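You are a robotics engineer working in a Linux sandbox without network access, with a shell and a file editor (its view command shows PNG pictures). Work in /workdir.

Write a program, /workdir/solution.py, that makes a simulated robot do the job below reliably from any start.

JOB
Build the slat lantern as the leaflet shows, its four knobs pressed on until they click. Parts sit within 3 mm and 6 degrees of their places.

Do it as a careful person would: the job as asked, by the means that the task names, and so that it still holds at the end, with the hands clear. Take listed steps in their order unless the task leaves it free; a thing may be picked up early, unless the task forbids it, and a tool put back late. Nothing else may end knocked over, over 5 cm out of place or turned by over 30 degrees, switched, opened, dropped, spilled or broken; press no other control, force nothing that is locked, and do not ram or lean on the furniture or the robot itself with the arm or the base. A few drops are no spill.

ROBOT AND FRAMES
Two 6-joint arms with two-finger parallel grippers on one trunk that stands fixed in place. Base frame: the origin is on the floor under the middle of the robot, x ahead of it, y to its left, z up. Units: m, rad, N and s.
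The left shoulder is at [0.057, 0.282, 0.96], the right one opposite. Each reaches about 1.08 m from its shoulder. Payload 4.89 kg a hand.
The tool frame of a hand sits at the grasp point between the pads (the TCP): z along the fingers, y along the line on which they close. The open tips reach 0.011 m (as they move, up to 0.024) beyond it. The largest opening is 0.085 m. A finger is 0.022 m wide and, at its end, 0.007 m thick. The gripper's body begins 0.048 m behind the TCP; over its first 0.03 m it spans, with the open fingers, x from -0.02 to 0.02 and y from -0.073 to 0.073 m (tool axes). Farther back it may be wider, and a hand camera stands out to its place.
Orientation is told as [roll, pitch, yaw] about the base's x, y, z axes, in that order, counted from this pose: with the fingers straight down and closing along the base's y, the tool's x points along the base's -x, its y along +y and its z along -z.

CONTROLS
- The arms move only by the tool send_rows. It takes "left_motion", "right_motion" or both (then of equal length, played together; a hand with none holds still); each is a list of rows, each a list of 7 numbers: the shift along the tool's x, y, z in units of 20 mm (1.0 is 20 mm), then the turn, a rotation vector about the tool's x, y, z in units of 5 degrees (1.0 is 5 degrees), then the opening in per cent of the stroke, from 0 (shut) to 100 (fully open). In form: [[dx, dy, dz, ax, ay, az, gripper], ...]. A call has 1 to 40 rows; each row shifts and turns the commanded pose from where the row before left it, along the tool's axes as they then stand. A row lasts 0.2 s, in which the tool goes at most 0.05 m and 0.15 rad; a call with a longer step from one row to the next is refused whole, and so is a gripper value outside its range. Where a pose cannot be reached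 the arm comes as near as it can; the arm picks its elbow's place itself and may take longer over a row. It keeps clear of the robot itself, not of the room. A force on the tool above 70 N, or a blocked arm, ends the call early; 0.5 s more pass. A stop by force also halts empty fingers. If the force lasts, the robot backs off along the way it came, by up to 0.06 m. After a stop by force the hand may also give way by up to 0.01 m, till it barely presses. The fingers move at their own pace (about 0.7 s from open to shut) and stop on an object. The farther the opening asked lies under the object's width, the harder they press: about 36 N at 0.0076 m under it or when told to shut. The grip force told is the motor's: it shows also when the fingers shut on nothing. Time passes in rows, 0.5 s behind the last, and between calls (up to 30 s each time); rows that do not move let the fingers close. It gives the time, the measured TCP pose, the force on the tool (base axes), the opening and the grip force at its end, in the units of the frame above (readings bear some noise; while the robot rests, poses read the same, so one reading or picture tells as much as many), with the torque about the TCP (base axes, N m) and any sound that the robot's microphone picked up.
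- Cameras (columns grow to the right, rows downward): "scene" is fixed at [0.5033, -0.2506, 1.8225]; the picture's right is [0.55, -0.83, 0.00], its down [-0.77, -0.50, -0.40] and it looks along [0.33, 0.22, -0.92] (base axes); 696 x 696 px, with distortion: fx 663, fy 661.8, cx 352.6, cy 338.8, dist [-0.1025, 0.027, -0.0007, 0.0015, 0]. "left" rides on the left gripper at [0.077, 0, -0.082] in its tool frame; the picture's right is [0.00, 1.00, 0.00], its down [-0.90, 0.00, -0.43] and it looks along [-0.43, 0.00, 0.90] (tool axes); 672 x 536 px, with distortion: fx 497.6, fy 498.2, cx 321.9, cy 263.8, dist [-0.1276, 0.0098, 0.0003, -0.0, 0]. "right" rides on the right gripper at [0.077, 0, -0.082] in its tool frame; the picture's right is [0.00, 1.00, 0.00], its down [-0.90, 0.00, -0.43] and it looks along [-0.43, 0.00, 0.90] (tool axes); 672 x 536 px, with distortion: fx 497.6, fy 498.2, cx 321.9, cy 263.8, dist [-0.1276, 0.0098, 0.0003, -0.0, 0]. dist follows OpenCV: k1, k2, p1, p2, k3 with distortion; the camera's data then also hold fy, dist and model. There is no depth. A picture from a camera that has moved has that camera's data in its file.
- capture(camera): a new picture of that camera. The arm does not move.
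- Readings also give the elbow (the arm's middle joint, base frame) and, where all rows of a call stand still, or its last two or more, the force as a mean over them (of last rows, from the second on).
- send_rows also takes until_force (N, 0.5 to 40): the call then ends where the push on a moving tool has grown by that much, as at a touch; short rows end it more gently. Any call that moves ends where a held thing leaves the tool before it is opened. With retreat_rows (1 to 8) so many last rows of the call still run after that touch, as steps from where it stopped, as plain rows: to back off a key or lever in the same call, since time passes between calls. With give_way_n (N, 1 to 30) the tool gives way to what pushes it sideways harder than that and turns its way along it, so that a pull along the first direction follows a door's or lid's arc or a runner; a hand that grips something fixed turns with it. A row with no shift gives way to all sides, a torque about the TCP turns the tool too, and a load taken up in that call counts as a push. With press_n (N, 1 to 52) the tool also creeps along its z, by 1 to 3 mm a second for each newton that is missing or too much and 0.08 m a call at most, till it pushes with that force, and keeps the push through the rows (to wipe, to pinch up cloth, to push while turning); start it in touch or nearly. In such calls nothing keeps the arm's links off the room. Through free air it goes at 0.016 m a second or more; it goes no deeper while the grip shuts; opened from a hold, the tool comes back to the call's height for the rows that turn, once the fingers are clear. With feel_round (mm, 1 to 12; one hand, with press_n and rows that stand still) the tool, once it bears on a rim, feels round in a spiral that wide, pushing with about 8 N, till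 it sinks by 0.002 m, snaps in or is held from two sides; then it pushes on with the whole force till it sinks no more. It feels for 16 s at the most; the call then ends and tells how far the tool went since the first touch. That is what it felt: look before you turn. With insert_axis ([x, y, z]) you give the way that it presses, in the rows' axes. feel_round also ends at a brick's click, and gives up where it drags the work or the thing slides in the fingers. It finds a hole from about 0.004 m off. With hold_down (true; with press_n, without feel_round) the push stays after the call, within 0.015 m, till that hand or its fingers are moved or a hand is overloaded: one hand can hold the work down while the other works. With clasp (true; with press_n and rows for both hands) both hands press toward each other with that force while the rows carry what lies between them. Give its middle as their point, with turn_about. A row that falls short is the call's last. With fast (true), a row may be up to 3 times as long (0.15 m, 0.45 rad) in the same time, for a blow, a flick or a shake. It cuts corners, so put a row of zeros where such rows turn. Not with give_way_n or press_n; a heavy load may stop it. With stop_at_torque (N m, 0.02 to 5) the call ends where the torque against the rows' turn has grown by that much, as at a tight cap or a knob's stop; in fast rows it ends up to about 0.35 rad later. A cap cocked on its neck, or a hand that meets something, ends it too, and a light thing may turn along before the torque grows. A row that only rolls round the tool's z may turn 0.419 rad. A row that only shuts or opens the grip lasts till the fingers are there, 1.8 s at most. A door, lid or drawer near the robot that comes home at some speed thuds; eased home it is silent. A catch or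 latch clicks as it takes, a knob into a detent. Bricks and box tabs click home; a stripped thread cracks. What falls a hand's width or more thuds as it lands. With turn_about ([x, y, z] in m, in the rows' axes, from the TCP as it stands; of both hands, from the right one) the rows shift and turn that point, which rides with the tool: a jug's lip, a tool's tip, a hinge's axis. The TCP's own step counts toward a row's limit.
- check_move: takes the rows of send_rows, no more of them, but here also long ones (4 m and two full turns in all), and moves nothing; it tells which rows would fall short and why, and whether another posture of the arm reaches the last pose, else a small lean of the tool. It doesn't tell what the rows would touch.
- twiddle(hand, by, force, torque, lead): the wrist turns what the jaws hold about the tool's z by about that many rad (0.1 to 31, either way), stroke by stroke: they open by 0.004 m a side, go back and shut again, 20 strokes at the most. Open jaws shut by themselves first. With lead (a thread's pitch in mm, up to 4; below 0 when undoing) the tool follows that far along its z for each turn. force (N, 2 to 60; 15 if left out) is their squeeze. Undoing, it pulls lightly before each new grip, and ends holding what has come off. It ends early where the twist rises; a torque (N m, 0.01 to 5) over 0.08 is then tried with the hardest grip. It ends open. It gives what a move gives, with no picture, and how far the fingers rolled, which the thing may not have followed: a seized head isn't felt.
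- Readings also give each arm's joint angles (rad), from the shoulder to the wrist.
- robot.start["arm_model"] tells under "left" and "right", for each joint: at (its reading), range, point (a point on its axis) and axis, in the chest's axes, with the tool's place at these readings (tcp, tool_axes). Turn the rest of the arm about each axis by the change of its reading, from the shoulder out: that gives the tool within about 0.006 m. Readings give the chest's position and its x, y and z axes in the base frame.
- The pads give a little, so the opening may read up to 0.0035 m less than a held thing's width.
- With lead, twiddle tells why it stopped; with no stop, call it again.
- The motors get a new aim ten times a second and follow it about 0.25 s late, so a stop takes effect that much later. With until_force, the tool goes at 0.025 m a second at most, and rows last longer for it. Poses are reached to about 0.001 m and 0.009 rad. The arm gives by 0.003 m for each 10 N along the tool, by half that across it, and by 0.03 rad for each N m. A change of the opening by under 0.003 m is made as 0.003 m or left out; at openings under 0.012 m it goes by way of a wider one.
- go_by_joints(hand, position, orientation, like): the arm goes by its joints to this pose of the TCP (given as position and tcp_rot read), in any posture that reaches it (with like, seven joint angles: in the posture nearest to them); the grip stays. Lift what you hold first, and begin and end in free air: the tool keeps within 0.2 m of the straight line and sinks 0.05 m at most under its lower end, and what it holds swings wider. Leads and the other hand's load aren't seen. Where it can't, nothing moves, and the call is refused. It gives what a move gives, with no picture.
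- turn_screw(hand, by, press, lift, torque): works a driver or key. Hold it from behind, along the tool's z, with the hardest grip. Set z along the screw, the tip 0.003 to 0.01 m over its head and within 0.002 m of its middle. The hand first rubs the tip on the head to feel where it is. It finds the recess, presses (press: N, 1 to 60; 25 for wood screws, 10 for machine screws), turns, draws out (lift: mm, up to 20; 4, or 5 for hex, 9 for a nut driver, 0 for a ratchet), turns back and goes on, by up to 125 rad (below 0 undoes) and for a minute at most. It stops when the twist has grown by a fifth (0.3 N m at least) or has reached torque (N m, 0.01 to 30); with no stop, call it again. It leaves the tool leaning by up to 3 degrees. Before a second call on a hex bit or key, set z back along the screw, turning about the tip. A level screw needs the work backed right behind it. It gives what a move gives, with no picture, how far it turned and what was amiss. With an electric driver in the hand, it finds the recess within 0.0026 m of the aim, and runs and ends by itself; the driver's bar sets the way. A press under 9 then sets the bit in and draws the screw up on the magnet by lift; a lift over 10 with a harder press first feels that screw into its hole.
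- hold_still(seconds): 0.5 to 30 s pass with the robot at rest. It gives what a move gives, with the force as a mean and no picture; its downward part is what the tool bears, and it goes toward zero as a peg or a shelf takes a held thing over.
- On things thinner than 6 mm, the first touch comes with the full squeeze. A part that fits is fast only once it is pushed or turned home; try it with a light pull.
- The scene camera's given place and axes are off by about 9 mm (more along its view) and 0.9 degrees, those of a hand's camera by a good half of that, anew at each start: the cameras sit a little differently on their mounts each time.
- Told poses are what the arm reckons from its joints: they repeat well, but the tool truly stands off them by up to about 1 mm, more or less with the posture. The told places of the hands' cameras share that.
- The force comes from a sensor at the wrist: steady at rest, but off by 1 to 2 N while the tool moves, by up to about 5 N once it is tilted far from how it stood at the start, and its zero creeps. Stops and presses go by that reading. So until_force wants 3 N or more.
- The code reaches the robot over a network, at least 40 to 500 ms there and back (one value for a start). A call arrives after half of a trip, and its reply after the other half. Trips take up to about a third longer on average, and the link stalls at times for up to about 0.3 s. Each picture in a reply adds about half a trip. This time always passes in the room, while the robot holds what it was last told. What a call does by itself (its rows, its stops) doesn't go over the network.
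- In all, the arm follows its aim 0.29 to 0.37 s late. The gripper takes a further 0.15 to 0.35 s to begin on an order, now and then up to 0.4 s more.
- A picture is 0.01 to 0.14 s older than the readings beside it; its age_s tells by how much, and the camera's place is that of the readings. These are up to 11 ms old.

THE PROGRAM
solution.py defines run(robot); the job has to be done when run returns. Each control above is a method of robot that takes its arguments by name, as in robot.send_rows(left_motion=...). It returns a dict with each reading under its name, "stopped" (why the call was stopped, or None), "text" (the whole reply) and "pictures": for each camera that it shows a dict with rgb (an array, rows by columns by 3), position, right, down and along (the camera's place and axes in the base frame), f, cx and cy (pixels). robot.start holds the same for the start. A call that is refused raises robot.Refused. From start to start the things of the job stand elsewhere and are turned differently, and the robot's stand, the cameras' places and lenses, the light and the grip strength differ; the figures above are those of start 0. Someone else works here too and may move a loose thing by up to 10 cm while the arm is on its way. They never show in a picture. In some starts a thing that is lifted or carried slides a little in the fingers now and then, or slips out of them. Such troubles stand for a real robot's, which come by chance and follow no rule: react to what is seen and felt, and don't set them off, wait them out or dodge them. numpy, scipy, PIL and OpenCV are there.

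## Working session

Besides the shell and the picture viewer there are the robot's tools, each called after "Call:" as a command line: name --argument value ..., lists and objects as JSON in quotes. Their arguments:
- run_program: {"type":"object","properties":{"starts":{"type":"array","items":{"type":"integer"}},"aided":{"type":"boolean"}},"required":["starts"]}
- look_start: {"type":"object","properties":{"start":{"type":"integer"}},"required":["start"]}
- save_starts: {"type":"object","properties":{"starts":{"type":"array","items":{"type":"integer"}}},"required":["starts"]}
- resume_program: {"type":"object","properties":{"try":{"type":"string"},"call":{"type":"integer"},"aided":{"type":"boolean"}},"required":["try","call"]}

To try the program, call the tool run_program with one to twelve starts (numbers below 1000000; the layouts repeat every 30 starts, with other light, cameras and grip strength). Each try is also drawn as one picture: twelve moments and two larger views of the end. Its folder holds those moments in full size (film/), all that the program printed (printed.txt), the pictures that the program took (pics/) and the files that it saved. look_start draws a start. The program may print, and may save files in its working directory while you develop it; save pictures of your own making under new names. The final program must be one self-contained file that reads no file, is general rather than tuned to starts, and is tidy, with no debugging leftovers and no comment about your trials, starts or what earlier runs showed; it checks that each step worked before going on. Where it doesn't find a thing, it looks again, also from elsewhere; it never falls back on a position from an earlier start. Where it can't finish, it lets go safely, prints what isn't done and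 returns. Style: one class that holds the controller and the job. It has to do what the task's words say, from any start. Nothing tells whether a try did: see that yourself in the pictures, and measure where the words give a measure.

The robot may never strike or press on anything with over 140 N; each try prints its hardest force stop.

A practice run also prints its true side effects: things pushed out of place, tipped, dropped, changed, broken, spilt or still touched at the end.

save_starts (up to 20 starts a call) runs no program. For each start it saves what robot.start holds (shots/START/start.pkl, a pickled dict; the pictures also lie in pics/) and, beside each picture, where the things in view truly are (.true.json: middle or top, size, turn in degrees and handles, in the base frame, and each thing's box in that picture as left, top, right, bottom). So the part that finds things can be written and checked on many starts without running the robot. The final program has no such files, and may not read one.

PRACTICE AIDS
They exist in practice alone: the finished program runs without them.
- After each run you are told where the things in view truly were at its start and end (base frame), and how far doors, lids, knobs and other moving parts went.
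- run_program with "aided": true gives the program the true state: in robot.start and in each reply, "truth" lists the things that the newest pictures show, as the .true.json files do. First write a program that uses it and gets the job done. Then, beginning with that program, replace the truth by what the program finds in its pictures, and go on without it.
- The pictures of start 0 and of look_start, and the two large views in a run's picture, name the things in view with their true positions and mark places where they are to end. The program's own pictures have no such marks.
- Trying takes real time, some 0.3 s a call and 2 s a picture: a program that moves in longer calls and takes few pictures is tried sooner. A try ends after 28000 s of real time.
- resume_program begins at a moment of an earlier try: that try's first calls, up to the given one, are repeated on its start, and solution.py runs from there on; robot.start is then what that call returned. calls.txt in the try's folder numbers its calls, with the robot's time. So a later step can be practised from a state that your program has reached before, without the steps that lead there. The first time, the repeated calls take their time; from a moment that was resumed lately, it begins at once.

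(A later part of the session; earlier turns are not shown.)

```bash
cd /workdir/dev && cat p4_search.py p5_arm.py
```

```text
# ---------------------------------------------------------------- finding things

# Middle and spread of log(red / green), log(blue / green) and log(green), against the table's grey.
PAINTS = {
    "grey": ((0, 0, -0.1), (0.012, 0.012, 0.11)),
    "paper": ((0.005, -0.005, 0.38), (0.02, 0.02, 0.07)),
    "white": ((0.03, -0.045, 0.1), (0.012, 0.012, 0.17)),
    "wax": ((0.04, -0.13, 0.2), (0.02, 0.025, 0.13)),
    "walnut": ((0.32, -0.23, -0.8), (0.05, 0.07, 0.22)),
    "beech": ((0.24, -0.33, -0.2), (0.03, 0.05, 0.17)),
    "brass": ((0.33, -0.85, -0.35), (0.08, 0.17, 0.3)),
    "red": ((0.8, -0.11, -1.0), (0.11, 0.06, 0.35)),
    "yellow": ((0.24, -0.95, -0.3), (0.05, 0.15, 0.3)),
    "teal": ((-0.8, 0.05, -0.45), (0.17, 0.05, 0.35)),
}


def paints_of(view):
    """For each paint, how much each pixel looks like it (0 to 1)."""
    if view.paints is None:
        tone = np.log(cv2.GaussianBlur(view.rgb, (0, 0), 1.0) + 8)
        tone[..., ::2] -= tone[..., 1:2]
        tone = tone[..., (0, 2, 1)]
        pixels = pixels_of(view, np.array(list(itertools.product(np.arange(0.68, 0.97, 0.01), np.arange(-0.6, 0.6, 0.01), [TABLE_TOP]))))
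        for patch in (tone[tuple(pixels[in_picture(view, pixels, 2), ::-1].T.astype(int))], tone[::8, ::8].reshape(-1, 3)):
            patch = patch[(np.abs(patch[:, :2]) < 0.17).all(1) & (patch[:, 2] > 4.5)]
            if len(patch) > 40:
                tone = tone - np.median(patch, 0)
                break
        brightest = np.inf, np.inf, max(tone[..., 2].max(), 0.15)
        paints = {paint: (1 / (1 + (norm((tone - np.minimum(middle, brightest)) / spread) / 2.8) ** 8)).astype(np.float32)
                  for paint, (middle, spread) in PAINTS.items()}
        view.paints = {**paints, "any post": paints["white"] + paints["walnut"], "any slat": sum(paints[paint] for paint in LAYERS)}
    return view.paints


def focused(view, part):
    """A view of a held part. It stresses the level edges, which move if the part slips, and a slat's own paint."""
    heed = cv2.dilate(paints_of(view)[part.shape.paints[0]], np.ones((7, 7), np.uint8)) if "slat" in part.name else view.heed
    return Record(**{**vars(view), "heed": heed, "edges": view.edges * heed[..., None] ** 2, "upright_weight": 0.15})


def unexplained(view, known):
    """The pixels that show neither the fingers nor a thing that is known already."""
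    paints = paints_of(view)
    free = np.ones(view.rgb.shape[:2], np.float32)
    for thing in [view.gripper, *known]:
        cover = np.zeros(free.shape, np.uint8)
        for pose, half in zip(thing.shape.solids.pose, thing.shape.solids.half):
            corners = apply(inv(camera_of(view)) @ thing.pose @ pose, np.array(list(itertools.product(*np.outer(half, (-1, 0, 1))))))
            corners = corners[corners[:, 2] > 0.6 * norm(corners)]
            if len(corners) > 2:
                cv2.fillConvexPoly(cover, cv2.convexHull(project(view, corners).astype(np.int32)), 1)
        own = set(thing.shape.paints) - {None}
        if own and "paper" not in own:
            cover *= sum(paints[paint] for paint in own) > 0.2
        free *= 1 - cv2.dilate(cover, np.ones((5, 5), np.uint8))
    return free


def likeness(thing, views, others):
    """The share of a thing's visible bulk that shows its paint, and the share that is visible."""
    points = apply(thing.pose, thing.shape.balls[:, :3])
    hits = seen = 0
    for view in views:
        pixels = pixels_of(view, points)
        ok = in_picture(view, pixels, 2)
        ok[ok] = ~hidden(solids_of([t for t in [view.gripper, *others] if t is not thing]), spot(camera_of(view)), points[ok], MM)
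        for paint in set(thing.shape.paints) - {None}:
            mine = ok & (thing.shape.ball_paints == paint)
            if mine.any():
                hits += sample(paints_of(view)[paint], pixels[None, mine]).sum()
                seen += mine.sum()
    return hits / max(seen, 1), seen / len(points)


def guesses(form, rests, views, known, floor, region):
    """Poses on a level floor at which the colours that are not yet explained suit a shape."""
    size = norm(np.ptp(form.balls[:, :3], axis=0)) / 2 + form.balls[:, 3].max()
    cell = np.clip(size / 18, 3 * MM, 8 * MM)
    pad = int((size * 2 + 0.03) / cell)
    xs, ys = (np.arange(lo - pad * cell, hi + pad * cell, cell) for lo, hi in zip(*region))
    free = [unexplained(view, known) for view in views]

    @functools.cache
    def evidence(paint, level, inside):
        points = np.dstack([*np.meshgrid(xs, ys, indexing="ij"), np.full((len(xs), len(ys)), floor + level * 2 * cell)])
        total = 0
        for view, mask in zip(views, free):
            pixels, paints = pixels_of(view, points), paints_of(view)
            field = paints[paint] - 0.7 * paints["grey"] if inside else -0.5 * paints[paint]
            total = total + sample(field * mask, pixels) * in_picture(view, pixels, 1)
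        return total.astype(np.float32)

    found = []
    for rest, first, last in rests:
        painted = np.flatnonzero(form.ball_paints != "None")
        painted = np.random.default_rng(0).permutation(painted)[:100]
        points = apply(rest, form.balls[painted, :3])
        ring = np.array(list(itertools.product(*[np.linspace(-size - 0.02, size + 0.02, 31)] * 2, [0])))
        apart = distances(solids_of([Record(shape=form, pose=rest)]), ring + 6 * MM * Z).min(0)
        ring = ring[(apart > 6 * MM) & (apart < 8 * MM + size / 8)]
        ring = ring[::max(1, len(ring) // 30)]
        probes = [(p, str(paint), True, 1 / len(points)) for p, paint in zip(points, form.ball_paints[painted])]
        probes += [(p, form.paints[0], False, 1 / len(ring)) for p in ring]
        yaws = np.linspace(first, last, max(1, int((last - first) * DEG * size / cell / 2)), endpoint=False) * DEG
        for half in np.array_split(yaws, 2 if last - first > 180 else 1):
            scores = np.zeros((len(half), len(xs) - 2 * pad, len(ys) - 2 * pad), np.float32)
            for score, yaw in zip(scores, half):
                for point, paint, inside, weight in probes:
                    i, j = pad + np.round(apply(turn(Z, yaw), point)[:2] / cell).astype(int)
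                    score += np.float32(weight) * evidence(paint, round(point[2] / cell / 2), inside)[i:i + score.shape[0], j:j + score.shape[1]]
            for _ in range(4):
                k, i, j = np.unravel_index(scores.argmax(), scores.shape)
                found.append((scores[k, i, j], shift(xs[i + pad], ys[j + pad], floor) @ turn(Z, half[k]) @ rest))
                near = int(min(0.6 * size, 0.02) / cell) + 2
                scores[:, max(0, i - near):i + near, max(0, j - near):j + near] = -1
    found.sort(key=lambda entry: -entry[0])
    return [pose for score, pose in found if score > max(0.1, 0.6 * found[0][0])][:12]


def settle(thing, views, others, spread, rough=True):
    """Fits one thing to the views and gives the share of its edges that they bear out."""
    spread = np.array(spread, float)
    if thing.name in ROUND and not fallen(thing):
        spread[5] = 0
    for share in (1, 0.4) if rough else ():
        align(job_for(thing, views, spread * share * (1, 1, 0, 0, 0, 1)), others)
    job, = fit([job_for(thing, views, spread)], others)
    return job.support if job.seen > 15 else 0


def settle_turned(thing, views, others, spread):
    """As settle, for a post or the frame: each is nearly the same after a quarter turn about its axis."""
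    options = [Record(**{**vars(thing), "pose": thing.pose @ turn(Z, k * 90 * DEG)}) for k in range(2 if thing.name == "frame" else 4)]
    supports = [settle(option, views, others, spread, rough=False) for option in options]
    thing.pose = options[int(np.argmax(supports))].pose
    return max(supports)


def frame_paper(leaflet, views):
    """Moves the leaflet to where it has paper just within its rim and none just beyond."""
    rim = leaflet.shape.edges[::2]
    outward = rim[:, :3] - rim[:, :3].mean(0)
    outward = unit(outward - (outward * rim[:, 3:6]).sum(1, keepdims=True) * rim[:, 3:6])
    free = [unexplained(view, []) for view in views]
    for scale in (1, 0.3):
        steps = np.linspace(-scale, scale, 15)
        poses = np.array([shift(0.05 * x, 0.07 * y) @ leaflet.pose @ turn(Z, 10 * DEG * a) for x in steps for y in steps for a in steps])
        score = 0
        for view, mask in zip(views, free):
            inner, outer = (pixels_of(view, apply(poses, rim[:, :3] + side * 8 * MM * scale * outward)) for side in (-1, 1))
            seen = in_picture(view, inner, 1) * in_picture(view, outer, 1) * sample(mask, inner) * sample(mask, outer)
            score = score + ((sample(paints_of(view)["paper"], inner) - sample(paints_of(view)["paper"], outer)) * seen).sum(1)
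        leaflet.pose = poses[score.argmax()]


def blanks_in(name, pose):
    """Stand-ins for all that a rack holds at first; other things hold nothing."""
    blank, places = STOCK.get(name, (None, []))
    return [new_thing(blank, pose @ place) for place in places]


def find(name, views, known, region, floor=TABLE_TOP, form=None, rests=None):
    """The best match for a kind of thing that rests on a level floor within a region, or None."""
    form = form or merged([new_thing(name, UPRIGHT), *blanks_in(name, UPRIGHT)])
    best, merit = None, 0
    for pose in guesses(form, rests or KINDS[name].rests, views, known, floor, region):
        thing = Record(name=name, shape=form, pose=pose)
        if name == "leaflet":
            frame_paper(thing, views)
        support = settle(thing, views, known, (12, 12, 0.5, 0, 0, 9), rough=name != "leaflet")
        if name == "frame":
            support = settle_turned(thing, views, known, (2, 2, 0.5, 0, 0, 2))
        like, _ = likeness(thing, views, known)
        overlap = -(distances(solids_of(known), apply(thing.pose, form.balls[:, :3])) - form.balls[:, 3]).min(initial=1)
        if support > 0.5 and like > 0.35 and overlap < 4 * MM and support * (1 + like) > merit:
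            best, merit = new_thing(name, thing.pose), support * (1 + like)
    return best


def tumbled(name, views, known, region):
    """Poses, turned any way, in which a post or slat fills the patches of its paint; they are bred from random ones."""
    form, random = KINDS[name].shape, np.random.default_rng(0)
    body = form.balls[form.ball_paints == form.paints[0]]
    lo, hi = (body[:, :3] - body[:, 3:]).min(0), (body[:, :3] + body[:, 3:]).max(0)
    half = (hi - lo) / 2
    probes = np.array(list(itertools.product(*[np.linspace(-0.9 * h, 0.9 * h, 2 + int(h / 0.012)) for h in half])))
    masks = [paints_of(view)[form.paints[0]] * unexplained(view, known) for view in views]
    fields = [cv2.GaussianBlur(mask - 0.5 * paints_of(view)["grey"], (0, 0), 1.5) for view, mask in zip(views, masks)]

    def evidence(points):
        pixels = [pixels_of(view, points) for view in views]
        return sum(sample(field, p) * in_picture(view, p, 1) for view, field, p in zip(views, fields, pixels))

    cells = np.stack(np.meshgrid(*[np.arange(*span, 0.007) for span in (*zip(*region), (TABLE_TOP + 0.003, TABLE_TOP + 0.15))]), -1)
    weights = np.maximum(evidence(cells.reshape(len(cells), -1, 3)).ravel().astype(float), 0.01) ** 8
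    seeds = random.choice(cells.reshape(-1, 3), 3000, p=weights / weights.sum())
    rays = []
    for view, mask in zip(views, masks):
        pixels = np.argwhere(mask > 0.6)[:, ::-1].astype(np.float32)
        for u, v in cv2.undistortPoints(random.choice(pixels, 40)[:, None], np.array(
                [[view.focal[0], 0, view.centre[0]], [0, view.focal[1], view.centre[1]], Z]), np.array(view.dist))[:, 0] if len(pixels) > 50 else ():
            rays.append([spot(camera_of(view)), camera_of(view)[:3, :3] @ (u, v, 1)])
    eyes, ways = np.array(rays).reshape(-1, 2, 3).transpose(1, 0, 2)
    for _ in range(3 if rays else 0):
        middles, turns = seeds + random.normal(0, 0.012, seeds.shape), Rotation.random(len(seeds), random)
        for scale in np.geomspace(1, 0.06, 14):
            axes = turns.as_matrix()
            points = middles[:, None] + probes @ axes.transpose(0, 2, 1)
            start, way = (eyes - middles[:, None]) @ axes, ways @ axes
            a, b = (-half - MM - start) / way, (half + MM - start) / way
            covered = (np.minimum(a, b).max(-1) < np.maximum(a, b).min(-1)).mean(1)
            score = evidence(points).mean(1) / len(views) + covered - 50 * np.maximum(TABLE_TOP - points[..., 2].min(1), 0)
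            best = np.argsort(-score)[np.arange(2000) % 100]
            fresh = scale * (np.arange(2000) >= 100)[:, None]
            middles = middles[best] + fresh * random.normal(0, 0.008, (2000, 3))
            turns = Rotation.from_rotvec(fresh * random.normal(0, 0.25, (2000, 3))) * turns[best]
        yield screw(np.r_[middles[0], turns[0].as_rotvec()]) @ shift(*-(lo + hi) / 2)


def find_anyhow(part, views, known, region, hints):
    """The pose of a part that may have fallen, or None. The hints are poses to try first."""
    def candidates():
        yield from hints
        for rest in KINDS[part.name].rests:
            found = find(part.name, views, known, region, rests=[rest])
            yield from [found.pose] if found else []
        for pose in tumbled(part.name, views, known, region) if family(part) in ("post", "slat") else ():
            if family(part) == "slat":
                yield pose if pose[2, 2] > 0 else flipped(part, pose)
            else:
                yield from [way @ turn(Z, k * 90 * DEG) for way in (pose, flipped(part, pose)) for k in range(4)]

    best, merit = None, 0.55
    for count, pose in enumerate(candidates()):
        trial = new_thing(part.name, pose)
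        for share in (1, 0.4):
            align(job_for(trial, views, share * np.array([3, 3, 3, 0, 0, 0]), shift(*apply(pose, part.shape.balls[:, :3]).mean(0))), known)
        tipping = 0.2 if KINDS[part.name].rests else 4
        support = settle(trial, views, known, (3, 3, 3, tipping, tipping, 4), rough=False)
        if support > merit and likeness(trial, views, known)[0] > 0.25:
            best, merit = trial.pose, support
        if merit > 0.85 and not fallen(Record(pose=best)) and count <= len(hints):
            break
    return best


def top_of(table):
    """The region of the table's top on which things may lie."""
    return spot(table.pose)[:2] + (0.01, -0.68), spot(table.pose)[:2] + (0.62, 0.68)


def find_table(views):
    """The table is the grey area; its near edge and its left end place it."""
    xs, ys = np.arange(0.45, 0.95, 0.005), np.arange(-0.4, 0.95, 0.005)
    points = np.dstack([*np.meshgrid(xs, ys, indexing="ij"), np.full((len(xs), len(ys)), TABLE_TOP)])
    grey = 0
    for view in views:
        pixels, paints = pixels_of(view, points), paints_of(view)
        field = paints["grey"] + paints["paper"] - 0.4
        grey = grey + sample(field * unexplained(view, []), pixels) * in_picture(view, pixels, 1)
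    covered = grey[::-1].cumsum(0)[::-1].cumsum(1)
    i, j = np.unravel_index(covered.argmax(), covered.shape)
    table = new_thing("table", shift(xs[i], ys[j] - 0.698, TABLE_TOP))
    return table if settle(table, views, [], (15, 25, 0, 0, 0, 3)) > 0.4 else None


def stock_of(rack, views, known):
    """The posts or slats that stand in a rack, told apart by their colours."""
    blanks = blanks_in(rack.name, rack.pose)
    stock = []
    for blank in blanks:
        others = known + [b for b in blanks if b is not blank]
        names = ("corner post", "door post") if rack.name == "post rack" else [f"{paint} slat" for paint in LAYERS]
        options = [new_thing(name, blank.pose, rack) for name in names]
        likes = [likeness(option, views, others)[0] for option in options]
        if max(likes) > 0.35:
            stock.append(options[int(np.argmax(likes))])
    return stock


def notches(post, view, others):
    """For each side of a post's top, how much darker its middle is than its flanks; NaN where that is hidden."""
    spots = np.array([(x, y, POST_TOP / MM + 0.3) for y in (-7.5, -6, -2, -1, 0, 1, 2, 6, 7.5) for x in (7.5, 8.7, 10)]) * MM
    middle = np.abs(spots[:, 1]) < 3 * MM
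    blockers = solids_of([post, view.gripper, *others])
    depths = np.full(4, np.nan)
    for side in range(4):
        points = apply(post.pose @ turn(Z, side * 90 * DEG), spots)
        pixels = pixels_of(view, points)
        ok = in_picture(view, pixels, 2) & ~hidden(blockers, spot(camera_of(view)), points + 0.5 * MM * Z, 0.5 * MM)
        tone = np.log(sample(view.rgb, pixels[None])[0].sum(1) + 10)
        if (ok & middle).sum() > 5 and (ok & ~middle).sum() > 3:
            depths[side] = np.median(tone[ok & ~middle]) - np.median(tone[ok & middle])
    return depths


def turn_by_grooves(post, views, others):
    """Turns a post in quarter turns till its grooves lie where the views show notches. Tells whether that is clear."""
    evidence = sum(np.nan_to_num(np.clip(notches(post, view, others), 0, 0.5) - 0.2) for view in views)
    scores = evidence + (post.name == "corner post") * np.roll(evidence, -1)
    post.pose = post.pose @ turn(Z, scores.argmax() * 90 * DEG)
    return np.ptp(np.sort(scores)[-2:]) > 0.15


# ---------------------------------------------------------------- reach, clearance and routes

STROKE = 0.085
UPPER_ARM, FOREARM = 0.425, 0.392
WRIST_OFFSET, WRIST_LINK, WRIST_TO_TCP = 0.134, 0.1, 0.242
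STRETCH = 0.8           # the most that a plan may ask between the shoulder and the forearm's end
ROLL_LIMIT = 2.8        # of the last joint
ROOMY = 30 * MM         # more clearance than this is of no use
DOWN = np.diag([-1.0, 1, -1, 1])


def pointing(yaw, tilt):
    """A tool that points down, leaning by tilt toward the heading yaw; its camera is on the rear side."""
    return turn(Z, yaw) @ turn(Y, -tilt) @ DOWN


def posture(arm, tools):
    """How an arm stands at each of these tool poses."""
    along = tools[:, :3, 2]
    wrist = tools[:, :3, 3] - WRIST_TO_TCP * along - arm.shoulder
    pan = np.arctan2(wrist[:, 1], wrist[:, 0]) + arm.side * np.arcsin(np.minimum(WRIST_OFFSET / norm(wrist[:, :2]), 1))
    out = np.c_[np.cos(pan), np.sin(pan), 0 * pan]
    back = unit(np.cross(np.cross(Z, out), along))
    bend = wrist + WRIST_LINK * back
    end = out * (bend * out).sum(1, keepdims=True) + bend * Z
    stretch = norm(end)
    pitch = np.arcsin(end[:, 2] / stretch) + np.arccos(np.clip((UPPER_ARM ** 2 + stretch ** 2 - FOREARM ** 2) / (2 * UPPER_ARM * stretch), -1, 1))
    elbow = UPPER_ARM * (out * np.cos(pitch)[:, None] + Z * np.sin(pitch)[:, None])
    links = [(elbow + share * (end - elbow), 0.05) for share in np.arange(0, 0.9, 0.125)]
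    links += [(end, 0.06), ((end + bend) / 2, 0.05), (bend, 0.06), ((bend + wrist) / 2, 0.05), (wrist, 0.06)]
    links += [(wrist + length * along, 0.044) for length in (0.05, 0.085, 0.12)]
    return Record(out=out, back=back, stretch=stretch,
                  roll=np.arctan2((np.cross(back, tools[:, :3, 0]) * along).sum(1), (back * tools[:, :3, 0]).sum(1)),
                  centres=np.stack([centre for centre, _ in links], 1) + arm.shoulder, radii=np.array([r for _, r in links]))


def within_reach(arm, tools, limit=STRETCH):
    """These poses, each drawn toward the shoulder as far as its reach demands."""
    tools = np.array(tools)
    for _ in range(4):
        state = posture(arm, tools)
        tools[:, :3, 3] -= np.maximum(state.stretch - limit, 0)[:, None] * state.out
    return tools


def hand_balls(arm, width, load=None, grip=None):
    """Balls that fill a hand, its camera and what it holds, in the tool frame."""
    balls = [gripper_shape(round(width, 3)).balls, carried_balls(CAMERA_MOUNT, CAMERA), carried_balls(arm.mount.pose, CAMERA)]
    return np.vstack(balls + ([carried_balls(inv(grip), load.shape)] if load else []))


def gap(solids, centres, radii):
    """The least distance between balls and solids, up to ROOMY."""
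    if not len(solids.half):
        return ROOMY
    lo, hi = (centres - radii[:, None]).min(0), (centres + radii[:, None]).max(0)
    size = (np.abs(solids.pose[:, :3, :3]) @ solids.half[:, :, None])[:, :, 0] + ROOMY
    near = ((solids.pose[:, :3, 3] + size > lo) & (solids.pose[:, :3, 3] - size < hi)).all(1)
    nearby = Record(pose=solids.pose[near], half=solids.half[near], round=solids.round[near])
    return (distances(nearby, centres) - radii).min(initial=ROOMY)


def clearance(arm, tools, balls, solids):
    """For each tool pose, the gap between the arm with its hand and the solids."""
    tools = np.array(tools)
    state = posture(arm, tools)
    links = (distances(solids, state.centres.reshape(-1, 3)).reshape(-1, *state.centres.shape[:2]) - state.radii).min((0, 2), initial=ROOMY)
    return np.minimum(links, [gap(solids, centres, balls[:, 3]) for centres in apply(tools, balls[:, :3])])


def between(start, goal, share):
    return start @ screw(share * twist_of(inv(start) @ goal))


def sweep(arm, start, goal):
    """Poses along the line between two, turning the way that the last joint allows."""
    rolls = posture(arm, np.array([start, goal])).roll
    count = 2 + int(max(norm(spot(goal) - spot(start)) / 0.012, max(np.ptp(rolls), angle_between(start, goal)) / 0.08))
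    tools = np.linspace(start, goal, count)
    along = tools[:, :3, 2] = unit(tools[:, :3, 2])
    back, roll = posture(arm, tools).back, np.linspace(*rolls, count)[:, None]
    tools[:, :3, 0] = back * np.cos(roll) + np.cross(along, back) * np.sin(roll)
    tools[:, :3, 1] = np.cross(along, tools[:, :3, 0])
    return tools


def paced(tools, gaps):
    """One pose for each row along a leg of a route: slow at its ends and where it is tight."""
    lengths = norm(np.diff(tools[:, :3, 3], axis=0))
    angles = np.array([angle_between(a, b) for a, b in zip(tools, tools[1:])])
    swept = lengths + 0.12 * angles
    to_end = np.minimum(swept.cumsum(), swept[::-1].cumsum()[::-1])
    step = np.minimum(0.01 + 1.5 * np.maximum(np.minimum(gaps[1:], gaps[:-1]), 0), 0.006 + 0.7 * to_end)
    times = np.r_[0, np.max([swept / step, lengths / 0.045, angles / 0.135], 0).cumsum()]
    places = np.interp(np.linspace(0, times[-1], int(np.ceil(times[-1])) + 1)[1:], times, np.arange(len(tools)))
    return [between(tools[int(p)], tools[min(int(p) + 1, len(tools) - 1)], p % 1) for p in places]


def route(arm, start, goal, balls, solids):
    """Row poses of a short, roomy way from start to goal, or None."""
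    limit = max(STRETCH, *posture(arm, np.array([start, goal])).stretch)
    least = min(6 * MM, clearance(arm, [start, goal], balls, solids).min() - MM)
    best, lowest = None, np.inf
    for height in (None, *(max(start[2, 3], goal[2, 3]) + np.array([0, 0.025, 0.05, 0.08, 0.12, 0.17, 0.23]))):
        tops = [] if height is None else within_reach(arm, [raised(end, height - end[2, 3]) for end in (start, goal)], limit)
        corners = [start, *tops, goal]
        legs = [within_reach(arm, sweep(arm, a, b), limit) for a, b in zip(corners, corners[1:]) if not np.allclose(a, b)]
        cost = 0.012 * sum(len(leg) for leg in legs)
        if cost >= lowest:
            break
        gaps = [clearance(arm, leg, balls, solids) for leg in legs]
        cost += sum((0.4 * (1 - g / ROOMY) ** 3).sum() for g in gaps)
        if cost < lowest and all(g.min() > least for g in gaps):
            best, lowest = [pose for leg, g in zip(legs, gaps) for pose in paced(leg, g)], cost
    return best


# ---------------------------------------------------------------- grips

HOVER = 12 * MM         # of a carried part over the mouth of its seat
BACK_OFF = 70 * MM      # of an empty hand from its grip


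def pinch(width, opening, height, tilt, yaw=0, along=0, depth=8, rest=UPRIGHT):
    """A grip whose fingertips end at this height over the part's origin (mm and degrees), for a part that rests so."""
    pads = shift(along * MM, 0, (height + depth * (np.cos(tilt * DEG) + np.sin(abs(tilt) * DEG))) * MM)
    pose = inv(rest) @ turn(Z, yaw * DEG) @ pads @ pointing(0, tilt * DEG) @ shift(z=depth * MM - tip_reach(width * MM))
    return Record(pose=pose, width=width * MM, opening=opening * MM, cost=abs(tilt) / 40)


TILTS = 0, 10, 20, 30, 40
GRIPS = {
    "base": [pinch(0, 0, 25, tilt, depth=5) for tilt in TILTS],
    "rack": [pinch(56, 74, 10, tilt, along=along) for tilt in TILTS for along in (-62, 0)],
    "dish": [pinch(52, 70, 7, tilt) for tilt in TILTS],
    "candle": [pinch(38, 58, 42, tilt) for tilt in TILTS],
    "knob": [pinch(22, 38, 4, tilt) for tilt in TILTS],
    "frame": [pinch(16, 40, 35, tilt) for tilt in TILTS],
    "post": [pinch(24, 40, 85, tilt, yaw) for tilt in TILTS for yaw in (0, 90, 180, 270)],
    "slat": [pinch(6, 18, 22, tilt, along=-8) for tilt in TILTS[:3]],
}
SLANTS = 30, 40, 50, 60, 75, 90, -40, -50, -60, -75, -90     # grips that suit a part both lying and standing
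FALLEN_GRIPS = {
    "candle": [pinch(38, 58, 34, tilt) for tilt in SLANTS],
    "knob": [pinch(22, 38, 6.5, tilt, depth=3) for tilt in SLANTS],
    "post": [pinch(24, 40, height, tilt, yaw, depth=4) for tilt in SLANTS for height in (80, 50) for yaw in (0, 90, 180, 270)],
    "slat": [*[pinch(6, 18, 16, tilt, along=-30 * np.sign(tilt)) for tilt in (0, 30, 40, 50, -40, -50, -60)],
             *[pinch(39, 54, 1.6 - abs(tilt) / 50, tilt, along=-20 * np.sign(tilt), rest=LYING["slat"]) for tilt in (0, 15, -15, 30, 40, -40, -50, -60)]],
}


def grips_for(part):
    return FALLEN_GRIPS.get(family(part), []) if fallen(part) else GRIPS[family(part)]


def same_poses(part, pose):
    """The poses in which a part can be gripped just as in this one."""
    count = {"post": 1, "slat": 2, "frame": 2, "rack": 2}.get(family(part), 24)
    poses = [pose @ turn(Z, k * 2 * np.pi / count) for k in range(count)]
    return np.array(poses + [flipped(part, pose) for pose in poses if family(part) == "slat" and fallen(part)])


def strain(arm, tools):
    """How awkward each tool pose is for an arm; infinite if it is out of reach."""
    state = posture(arm, tools)
    cost = 20 * np.maximum(state.stretch - 0.76, 0) + 0.1 * np.abs(state.roll)
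    return np.where((state.stretch > STRETCH) | (np.abs(state.roll) > ROLL_LIMIT), np.inf, cost)


def easiest(arm, part, grip, poses, lift, floor, solids, limit=np.inf):
    """Of these poses of a part, the one where an arm best takes or leaves it: (cost, index) or None.

    The open hand comes and goes along its fingers; the loaded one moves straight up or down by lift.
    """
    tools = poses @ grip.pose
    costs = np.maximum(strain(arm, tools), strain(arm, raised(tools, lift)))
    empty, shut = hand_balls(arm, grip.opening), hand_balls(arm, grip.width)
    best = None
    for index in np.argsort(costs):
        tool = tools[index]
        if costs[index] >= limit:
            break
        if min(clearance(arm, [tool], balls, floor)[0] for balls in (empty, shut)) < 1.5 * MM:
            continue
        way_in = within_reach(arm, [tool @ shift(z=-share * BACK_OFF) for share in (0, 0.25, 0.5, 1)])
        room = clearance(arm, way_in, empty, solids).min()
        if room > 2.5 * MM:
            room = min(room, *clearance(arm, [raised(tool, share * lift) for share in (0, 0.33, 0.67, 1)], shut, solids))
        cost = costs[index] + 2 * max(0, 1 - room / (14 * MM)) ** 2
        if room > 2.5 * MM and cost < limit:
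            best, limit = (cost, index), cost
    return best
```

```bash
cd /workdir/dev && sed -n 1,420p p6_job.py
```

```text
# ---------------------------------------------------------------- the controller and the job

ROW_UNITS = np.repeat([20 * MM, 5 * DEG], 3)
TOUCH = 4.0             # N
SEARCH = [(0, 0)] * 2 + [r * np.array([np.cos(a), np.sin(a)]) for r in (0.8 * MM, 1.7 * MM) for a in np.array([0, 3, 1, 4, 2, 5]) * 60 * DEG]
SLIPS = [(drop, pitch) for pitch in (0, 11, -11, 22, -22) for drop in (0, 10, 20, 30)]     # mm and degrees
PAD_PLANE = np.array([1, 0, 1, 0, 1, 0])    # the ways in which a part can sit askew between the pads


def seat(title, pose, depth, on=None, guides=(), fall=0.0):
    """A place for a part: pose() tells it, the part goes in by depth, and the guides border it."""
    return Record(title=title, pose=pose, depth=depth, on=on, guides=guides, fall=fall)


def trail(thing, offset):
    """Copies of a thing along a slide."""
    return [Record(shape=thing.shape, pose=shift(*share * offset) @ thing.pose) for share in np.linspace(0, 1, 6)]


class LanternBuilder:
    """Finds the parts, makes room, and puts the lantern together. Troubles are raised as RuntimeError."""

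    def __init__(self, robot):
        self.robot = robot
        self.left, self.right = self.arms = [
            Record(name=name, side=side, shoulder=np.array([0.06, 0.42 * side, 0.96]), rest=shift(0.54, 0.36 * side, 1.12) @ DOWN,
                   mount=Record(pose=CAMERA_MOUNT), opening=STROKE, load=None, pinch=None, grip=None)
            for name, side in (("left", 1), ("right", -1))]
        self.table = self.base = None
        self.things = []
        self.drawn = dict.fromkeys(STOCK, np.zeros(3))
        self.left_to_do = ["dish", "candle", *["corner post", "door post"] * 2, *[f"{paint} slat" for paint in LAYERS] * 3,
                           "frame", *["knob", "knob's click"] * 4]
        self.clicked = self.slipped = False
        self.read(robot.start)

    # ------------------------------------------------------------ what is known

    def other(self, arm):
        return self.left if arm is self.right else self.right

    def named(self, name):
        return [thing for thing in self.things if thing.name == name]

    def without(self, *left_out):
        return [thing for thing in self.things if not any(thing is other for other in left_out)]

    def group_of(self, thing):
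        """What a thing stands on, or the thing itself, followed by all that moves with it."""
        root = thing.on or thing
        return [root, *[other for other in self.things if other.on is root]]

    def obstacles(self, *left_out):
        return solids_of([*self.without(*left_out), *filter(None, [self.table])])

    # ------------------------------------------------------------ moving

    def read(self, reply):
        self.reply = reply
        self.clicked = self.clicked or "snap" in reply.get("heard", "")
        for arm in self.arms:
            arm.tool = shift(*reply[f"{arm.name}_position"]) @ screw(np.r_[0, 0, 0, Rotation.from_euler("xyz", reply[f"{arm.name}_tcp_rot"]).as_rotvec()]) @ DOWN
            arm.width = reply[f"{arm.name}_grip_width"]
            if arm.load:
                arm.load.pose = arm.tool @ inv(arm.grip)

    def send(self, arm, tools, **options):
        """Plays one row for each tool pose. Tells whether a touch ended them."""
        poses = [arm.tool, *tools]
        rows = [[*map(float, twist_of(inv(a) @ b) / ROW_UNITS), 0.0 if arm.load else float(100 * arm.opening / STROKE)] for a, b in zip(poses, poses[1:])]
        for first in range(0, len(rows), 40):
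            try:
                self.read(self.robot.send_rows(**{f"{arm.name}_motion": rows[first:first + 40]}, **options))
            except self.robot.Refused as refusal:
                raise RuntimeError(f"a move was refused: {refusal}") from None
            stopped, part = self.reply["stopped"] or "", arm.load
            if part and (arm.width < 0.5 * arm.pinch.width or "left the tool" in stopped):
                self.slipped = True
                self.let_go(arm, part.pose, None)
                raise RuntimeError(f"the {part.name} has slipped out of the fingers")
            if stopped and "until_force" in options:
                return True
            if stopped:
                raise RuntimeError(f"the {arm.name} arm {stopped}")
        return False

    def glide(self, arm, goal, step=0.012, force=None):
        """Goes straight to a pose, or till the push grows by force. Tells whether it did grow."""
        count = 1 + int(max(norm(spot(goal) - spot(arm.tool)) / step, angle_between(goal, arm.tool) / 0.05))
        tools = [between(arm.tool, goal, k / count) for k in range(1, count + 1)]
        tools = within_reach(arm, tools + [goal], STRETCH + 0.008)
        return self.send(arm, tools, **({"until_force": force} if force else {}))

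    def steer(self, arm, goal, point):
        """Brings the tool to a pose close by, till this point of the tool's frame is just in its place."""
        for _ in range(4):
            miss = apply(goal, point) - apply(arm.tool, point)
            if angle_between(goal, arm.tool) > 0.7 * DEG or norm(miss) > 1.5 * MM:
                self.glide(arm, goal, 0.005)
            elif norm(miss[:2]) > 0.3 * MM:
                self.glide(arm, shift(*0.6 * miss) @ arm.tool)

    def travel(self, arm, goal):
        """Goes round all that is known to a pose, with the other arm out of the way."""
        other = self.other(arm)
        if goal is not arm.rest and norm(spot(other.tool) - spot(other.rest)) > 0.02:
            self.travel(other, other.rest)
        widths = {arm.width} if arm.load else {round(arm.width, 2), round(arm.opening, 2)}
        balls, solids = np.vstack([hand_balls(arm, width, arm.load, arm.grip) for width in widths]), self.obstacles(arm.load)
        tools = route(arm, arm.tool, goal, balls, solids)
        if tools is None:
            legs = route(arm, arm.tool, arm.rest, balls, solids), route(arm, arm.rest, goal, balls, solids)
            if None in legs:
                raise RuntimeError(f"the {arm.name} arm has no free way")
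            tools = legs[0] + legs[1]
        self.send(arm, tools + [goal] * 2)
        if norm(spot(arm.tool) - spot(goal)) > 0.015:
            raise RuntimeError(f"the {arm.name} arm fell short")

    def set_opening(self, arm, opening):
        arm.opening = opening
        self.send(arm, [arm.tool])

    def back_off(self, arm):
        self.glide(arm, arm.tool @ shift(z=-BACK_OFF))

    def persist(self, step, failure):
        """Repeats a step till it tells that it is done. After repeated trouble, all is looked over first."""
        troubles = 0
        for _ in range(9):
            try:
                if troubles > 1:
                    self.review()
                if step():
                    return
            except RuntimeError as trouble:
                if self.left.load or self.right.load:
                    raise
                print(trouble)
                troubles += 1
        raise RuntimeError(failure)

    # ------------------------------------------------------------ looking

    def look(self, arm):
        return make_view(self.robot.capture(camera=arm.name)["pictures"][arm.name], arm.tool, arm.width, arm.mount)

    def peer(self, arm, point, distance, aside=0.0):
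        """Looks at a point from about this far beyond the fingers, with the heading turned aside."""
        yaw = np.arctan2(*(point - arm.shoulder)[1::-1]) + aside
        tools = np.array([shift(*point) @ pointing(yaw, tilt * DEG) @ shift(-0.015, 0, -distance - extra)
                          for extra in (0, 0.05, 0.1) for tilt in TILTS])
        usable = (strain(arm, tools) < 0.8) & (clearance(arm, tools, hand_balls(arm, arm.opening), self.obstacles()) > 0.02)
        self.travel(arm, tools[usable.argmax()] if usable.any() else within_reach(arm, tools[-1:], 0.76)[0])
        return self.look(arm)

    def refit(self, thing, views, others, spread):
        """Moves a thing to where the views show it, if they show it close to where it was thought to be."""
        best, merit = None, 0.5
        sure = 1 if thing.name == "slat rack" else 0.6      # its slots repeat, so that the colours have to tell
        for rough in (False, True):
            trial = Record(**vars(thing))
            support = settle(trial, views, others, spread, rough)
            if support > merit and (support > sure or likeness(trial, views, others)[0] > 0.3):
                best, merit = trial.pose, support + 0.05
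            if merit > 0.8:
                break
        if best is not None:
            thing.pose = best
        return best is not None

    def refresh(self, thing, views):
        """Fits a thing together with all that it moves with. Tells whether it was seen."""
        group = self.group_of(thing)
        whole = Record(name=group[0].name, shape=merged(group), pose=group[0].pose)
        seen = self.refit(whole, views, self.without(*group), (6, 6, 0.7, 0.1, 0.1, 3))
        self.shift_group(group, whole.pose)
        return seen

    @staticmethod
    def shift_group(group, pose):
        change = screw(twist_of(pose @ inv(group[0].pose)))
        for thing in group:
            thing.pose = change @ thing.pose

    def refine(self, part, views):
        """Fits one part within the play of its seat."""
        return self.refit(part, views, self.without(part), (1, 1, 0.3, 0.3, 0.3, 2))

    def fit_load(self, arm, views, slips, needed):
        """Finds how the part sits in the fingers: as before, or near one of these slips. Tells whether it is clear enough."""
        part, others, tool = arm.load, self.without(arm.load), views[0].tool
        pads = tool @ shift(z=0.01)
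        centred = tool @ inv(arm.pinch.pose @ screw(twist_of(inv(arm.pinch.pose) @ arm.grip) * PAD_PLANE))
        turning = 0.1 if part.name == "knob" else 1
        best, merit = None, needed
        for drop, pitch, size in [(0, 0, 1), *[(*slip, 6) for slip in slips]]:
            trial = new_thing(part.name, raised(pads @ turn(Y, pitch * turning * DEG) @ inv(pads) @ centred, -drop * MM))
            spread = np.array([size ** 0.6, 0.5, size, 0.5, size * turning, 0.5])
            for share in (1, 0.3) if size > 1 else ():
                align(job_for(trial, views, PAD_PLANE * spread * share, pads), others)
            job, = fit([job_for(trial, views, spread, pads)], others, spans=(3, 2, 1.5))
            rating = job.support - 0.15 * (size > 1) - 0.002 * (drop + abs(pitch))
            if rating > merit and job.seen > 5:
                best, merit = trial.pose, rating
            if merit > (0.62 if size > 1 else 0.7):
                break
        if best is not None:
            arm.grip = inv(best) @ tool
            part.pose = arm.tool @ inv(arm.grip)
        return best is not None

    def check_load(self, arm, view):
        """Finds how the carried part sits in the fingers; if in doubt, also against another background."""
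        views = [focused(view, arm.load)]
        if not self.fit_load(arm, views, SLIPS[:1], 0.6):
            self.glide(arm, raised(arm.tool, 0.05))
            views.append(Record(**{**vars(focused(self.look(arm), arm.load)), "tool": view.tool, "gripper": view.gripper}))
            if not self.fit_load(arm, views, SLIPS, 0.4):
                raise RuntimeError(f"the {arm.load.name} can't be made out in the fingers")

    def overview(self, x=0.66, height=1.15):
        """Pictures of the whole table."""
        views = []
        for arm, ys in ((self.left, (0.45, 0.15)), (self.right, (-0.12, -0.38))):
            arm.opening = STROKE
            for y in ys:
                self.travel(arm, shift(x, y, height) @ DOWN)
                views.append(self.look(arm))
        return views

    def survey(self):
        """Finds the cameras on their mounts, the table, and all that stands on it."""
        views = self.overview()
        for arm in self.arms:
            if calibrate([view for view in views if view.mount is arm.mount]) < 0.7:
                raise RuntimeError(f"the {arm.name} camera doesn't show its fingers")
        wanted = ["leaflet", "slat rack", "base", "frame", "post rack", "dish", "candle"] + ["knob"] * 4
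        for standpoint in (None, (0.74, 1.08), (0.6, 1.22)):
            views = self.overview(*standpoint) if standpoint else views
            self.table = self.table or find_table(views)
            for name in list(wanted) if self.table else ():
                thing = find(name, views, self.things, top_of(self.table), rests=KINDS[name].rests[:1])
                stock = stock_of(thing, views, self.things) if thing else []
                if thing and len(stock) == len(blanks_in(name, UPRIGHT)):
                    self.things += [thing, *stock]
                    wanted.remove(name)
            if not wanted:
                break
        else:
            raise RuntimeError("not found: " + ", ".join(wanted))
        self.base, = self.named("base")
        posts = self.group_of(self.named("post rack")[0])[1:]
        for pair in (posts[:2], posts[2:]):
            self.read_grooves(self.right, pair)

    def read_grooves(self, arm, posts):
        """Looks closely at posts in their rack, till it is clear which way their grooves face."""
        arm.opening, views = 0.04, []
        for aside in (0, 50, -50, 0):
            views.append(self.peer(arm, np.mean([spot(post.pose) for post in posts], 0) + POST_TOP * Z, 0.09, aside * DEG))
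            if not self.refresh(posts[0], views):
                self.seek(arm, posts[0].on)
                views = []
                continue
            for post in posts:
                settle_turned(post, views, self.without(post), (1, 1, 0.3, 0.3, 0.3, 3))
            if all([turn_by_grooves(post, views, self.without(post)) for post in posts]):
                return

    def glances(self, arm, places):
        """Views from three sides of each of these places in turn, and last of the whole table, each with the region shown."""
        arm.opening = STROKE
        for place in places:
            point = np.r_[place[:2], max(TABLE_TOP, place[2] - 0.05)]
            views = [self.peer(arm, point, 0.22, aside * DEG) for aside in (-65, 0, 65)]
            yield views, (np.maximum(place[:2] - 0.18, top_of(self.table)[0]), place[:2] + 0.18)
        yield self.overview(), top_of(self.table)

    def seek(self, arm, thing):
        """Finds a thing again that isn't where it was thought to be: with what it stood on, or else by itself."""
        root, *borne = group = self.group_of(thing)
        if root is self.base or root.name in STOCK:
            print(f"looking for the {root.name}")
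            rests = [(moved_to(root.pose, (0, 0, 0)), -35, 35)]
            for views, region in self.glances(arm, [spot(root.pose)]):
                found = find(root.name, views, self.without(*group), region, form=merged(group), rests=rests)
                if found:
                    self.shift_group(group, found.pose)
                    break
            else:
                raise RuntimeError(f"the {root.name} is not to be found")
            if thing is root or self.refine(thing, views):
                return
        self.locate(arm, thing)

    def locate(self, arm, part, options=()):
        """Finds a part that may have fallen. If it is in the seat of one of these options, gives that option."""
        print(f"looking for the {part.name}")
        hints = [option.seat.pose() @ option.way for option in options]
        here = np.r_[spot(part.pose)[:2], TABLE_TOP]
        places = sorted(map(spot, hints), key=lambda place: norm((place - here)[:2]))
        if not places or norm((places[0] - here)[:2]) > 0.06:
            places.insert(0, here)
        part.pose, part.on = moved_to(part.pose, places[0]), None
        for views, region in self.glances(arm, places):
            pose = find_anyhow(part, views, self.without(part), region, hints)
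            if pose is not None:
                part.pose = pose
                for option, hint in zip(options, hints):
                    if norm((spot(pose) - spot(hint)) * (1, 1, 0.6)) < 2.5 * MM and pose[:3, 2] @ hint[:3, 2] > np.cos(3 * DEG):
                        part.on = option.seat.on
                        return option
                return None
        raise RuntimeError(f"the {part.name} is not to be found")

    def review(self):
        """Checks that all on the table is where it was thought to be."""
        views = self.overview()
        loose = [thing for thing in self.things if not thing.on and thing.name != "leaflet"]
        for thing in [thing for thing in loose if not self.refresh(thing, views)]:
            self.seek(self.left if thing.pose[1, 3] > 0 else self.right, thing)

    # ------------------------------------------------------------ planning

    def surroundings(self, part, support):
        """The solids that a hand may come close to at a part, and all the others."""
        return solids_of(list(filter(None, [self.table, support]))), solids_of(self.without(part, support))

    def plan(self, part, seats):
        """The easiest way to bring a part to one of these seats, or None."""
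        if not seats:
            return None
        starts = same_poses(part, part.pose)
        ends = np.concatenate([raised(same_poses(part, s.pose()), s.fall) for s in seats])
        here, there = self.surroundings(part, part.on), self.surroundings(part, seats[0].on)
        best, limit = None, np.inf
        for grip, arm in itertools.product(grips_for(part), self.arms):
            start = easiest(arm, part, grip, starts, self.depth_of(part) + HOVER, *here, limit - grip.cost)
            end = start and easiest(arm, part, grip, ends, self.entry(part, seats[0]) - seats[0].fall, *there, limit - grip.cost - start[0])
            if end:
                limit = grip.cost + start[0] + end[0]
                which, way = divmod(end[1], len(starts))
                best = Record(cost=limit, arm=arm, grip=grip, seat=seats[which], way=same_poses(part, UPRIGHT)[way],
                              start=inv(part.pose) @ starts[start[1]])
        return best

    @staticmethod
    def depth_of(part):
        """How deep a part sits in its rack."""
        return {"post": TENON, "slat": 10 * MM}.get(family(part), 0)

    @staticmethod
    def entry(part, place):
        """How high over its seat a part begins to go straight down; a slat begins above the pins."""
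        return place.depth + (PIN + 6 * MM if family(part) == "slat" else HOVER)

    def spare_places(self, part, keep_off=(), rest=UPRIGHT):
        """Seats on the table, free and easy to reach, where a part can wait."""
        lo, hi = top_of(self.table)
        points = np.array(list(itertools.product(np.arange(lo[0] + 0.05, 0.9, 0.02), np.arange(lo[1] + 0.15, hi[1] - 0.1, 0.02), [TABLE_TOP + 0.01])))
        size = norm(apply(rest, part.shape.balls[:, :3])[:, :2]).max()
        room = distances(solids_of([*self.without(part), *keep_off]), points).min(0) - size
        stretch = np.min([posture(arm, np.array([shift(*p) @ DOWN for p in points])).stretch for arm in self.arms], 0)
        cost = 0.5 * norm(points - spot(part.pose)) + 5 * np.maximum(0.08 - room, 0) + 3 * np.maximum(stretch - 0.7, 0)
        cost[room < 0.035] = np.inf
        poses = []
        while len(poses) < 5 and np.isfinite(cost.min()):
            point = points[cost.argmin()]
            poses.append(shift(*point[:2], TABLE_TOP) @ rest)
            cost[norm(points - point) < 0.05] = np.inf
        return [seat("a spare place", pose.copy, 0) for pose in poses]

    def rack_places(self, part, rests):
        """The free seats in the rack of a post or slat."""
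        rack, *others = self.group_of(self.named(f"{family(part)} rack")[0])
        places = [place @ rest for place in STOCK[rack.name][1] for rest in rests
                  if all(other is part or norm(spot(other.pose) - spot(rack.pose @ place)) > 0.015 for other in others)]
        return [seat("its rack", lambda place=place: rack.pose @ place, self.depth_of(part), rack) for place in places]

    # ------------------------------------------------------------ taking and placing

    def reach_for(self, arm, thing, grip, start):
        """Brings the open fingers round a thing. Tells whether it was where it was thought to be."""
        arm.opening = grip.opening
        expected = thing.pose
        self.travel(arm, within_reach(arm, [thing.pose @ start @ grip.pose @ shift(z=-BACK_OFF)])[0])
        for stage, distance in enumerate((25 * MM, 0, 0)):
            views = [self.look(arm)]
            if not self.refresh(thing, views) or thing.on and not self.refine(thing, views):
                self.glide(arm, raised(arm.tool, BACK_OFF if stage else 0))
                self.seek(arm, thing)
                return False
            if norm(spot(thing.pose) - spot(expected)) > (4 * MM if stage else 12 * MM):
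                self.glide(arm, arm.tool @ shift(z=-BACK_OFF if stage else 0))
                return False
            expected = thing.pose
            goal = thing.pose @ start @ grip.pose @ shift(z=-distance)
            if stage == 0:
                self.glide(arm, goal @ shift(z=-0.02))
            if self.glide(arm, goal, 0.005, force=TOUCH + 2 if stage < 2 else None):
                self.back_off(arm)
                raise RuntimeError(f"the fingers met something on the way to the {thing.name}")
        return True

    def shut_on(self, arm, part, grip):
        self.set_opening(arm, 0)
        if abs(arm.width - grip.width) > 4 * MM:
            self.set_opening(arm, grip.opening)
            self.back_off(arm)
            raise RuntimeError(f"the fingers missed the {part.name}")

    def take(self, way, part):
        """Lifts a part. Tells whether it was in its place. If it slides in the fingers, it is put down again."""
        arm = way.arm
        if not self.reach_for(arm, part, way.grip, way.start):
            return False
        self.shut_on(arm, part, way.grip)
```

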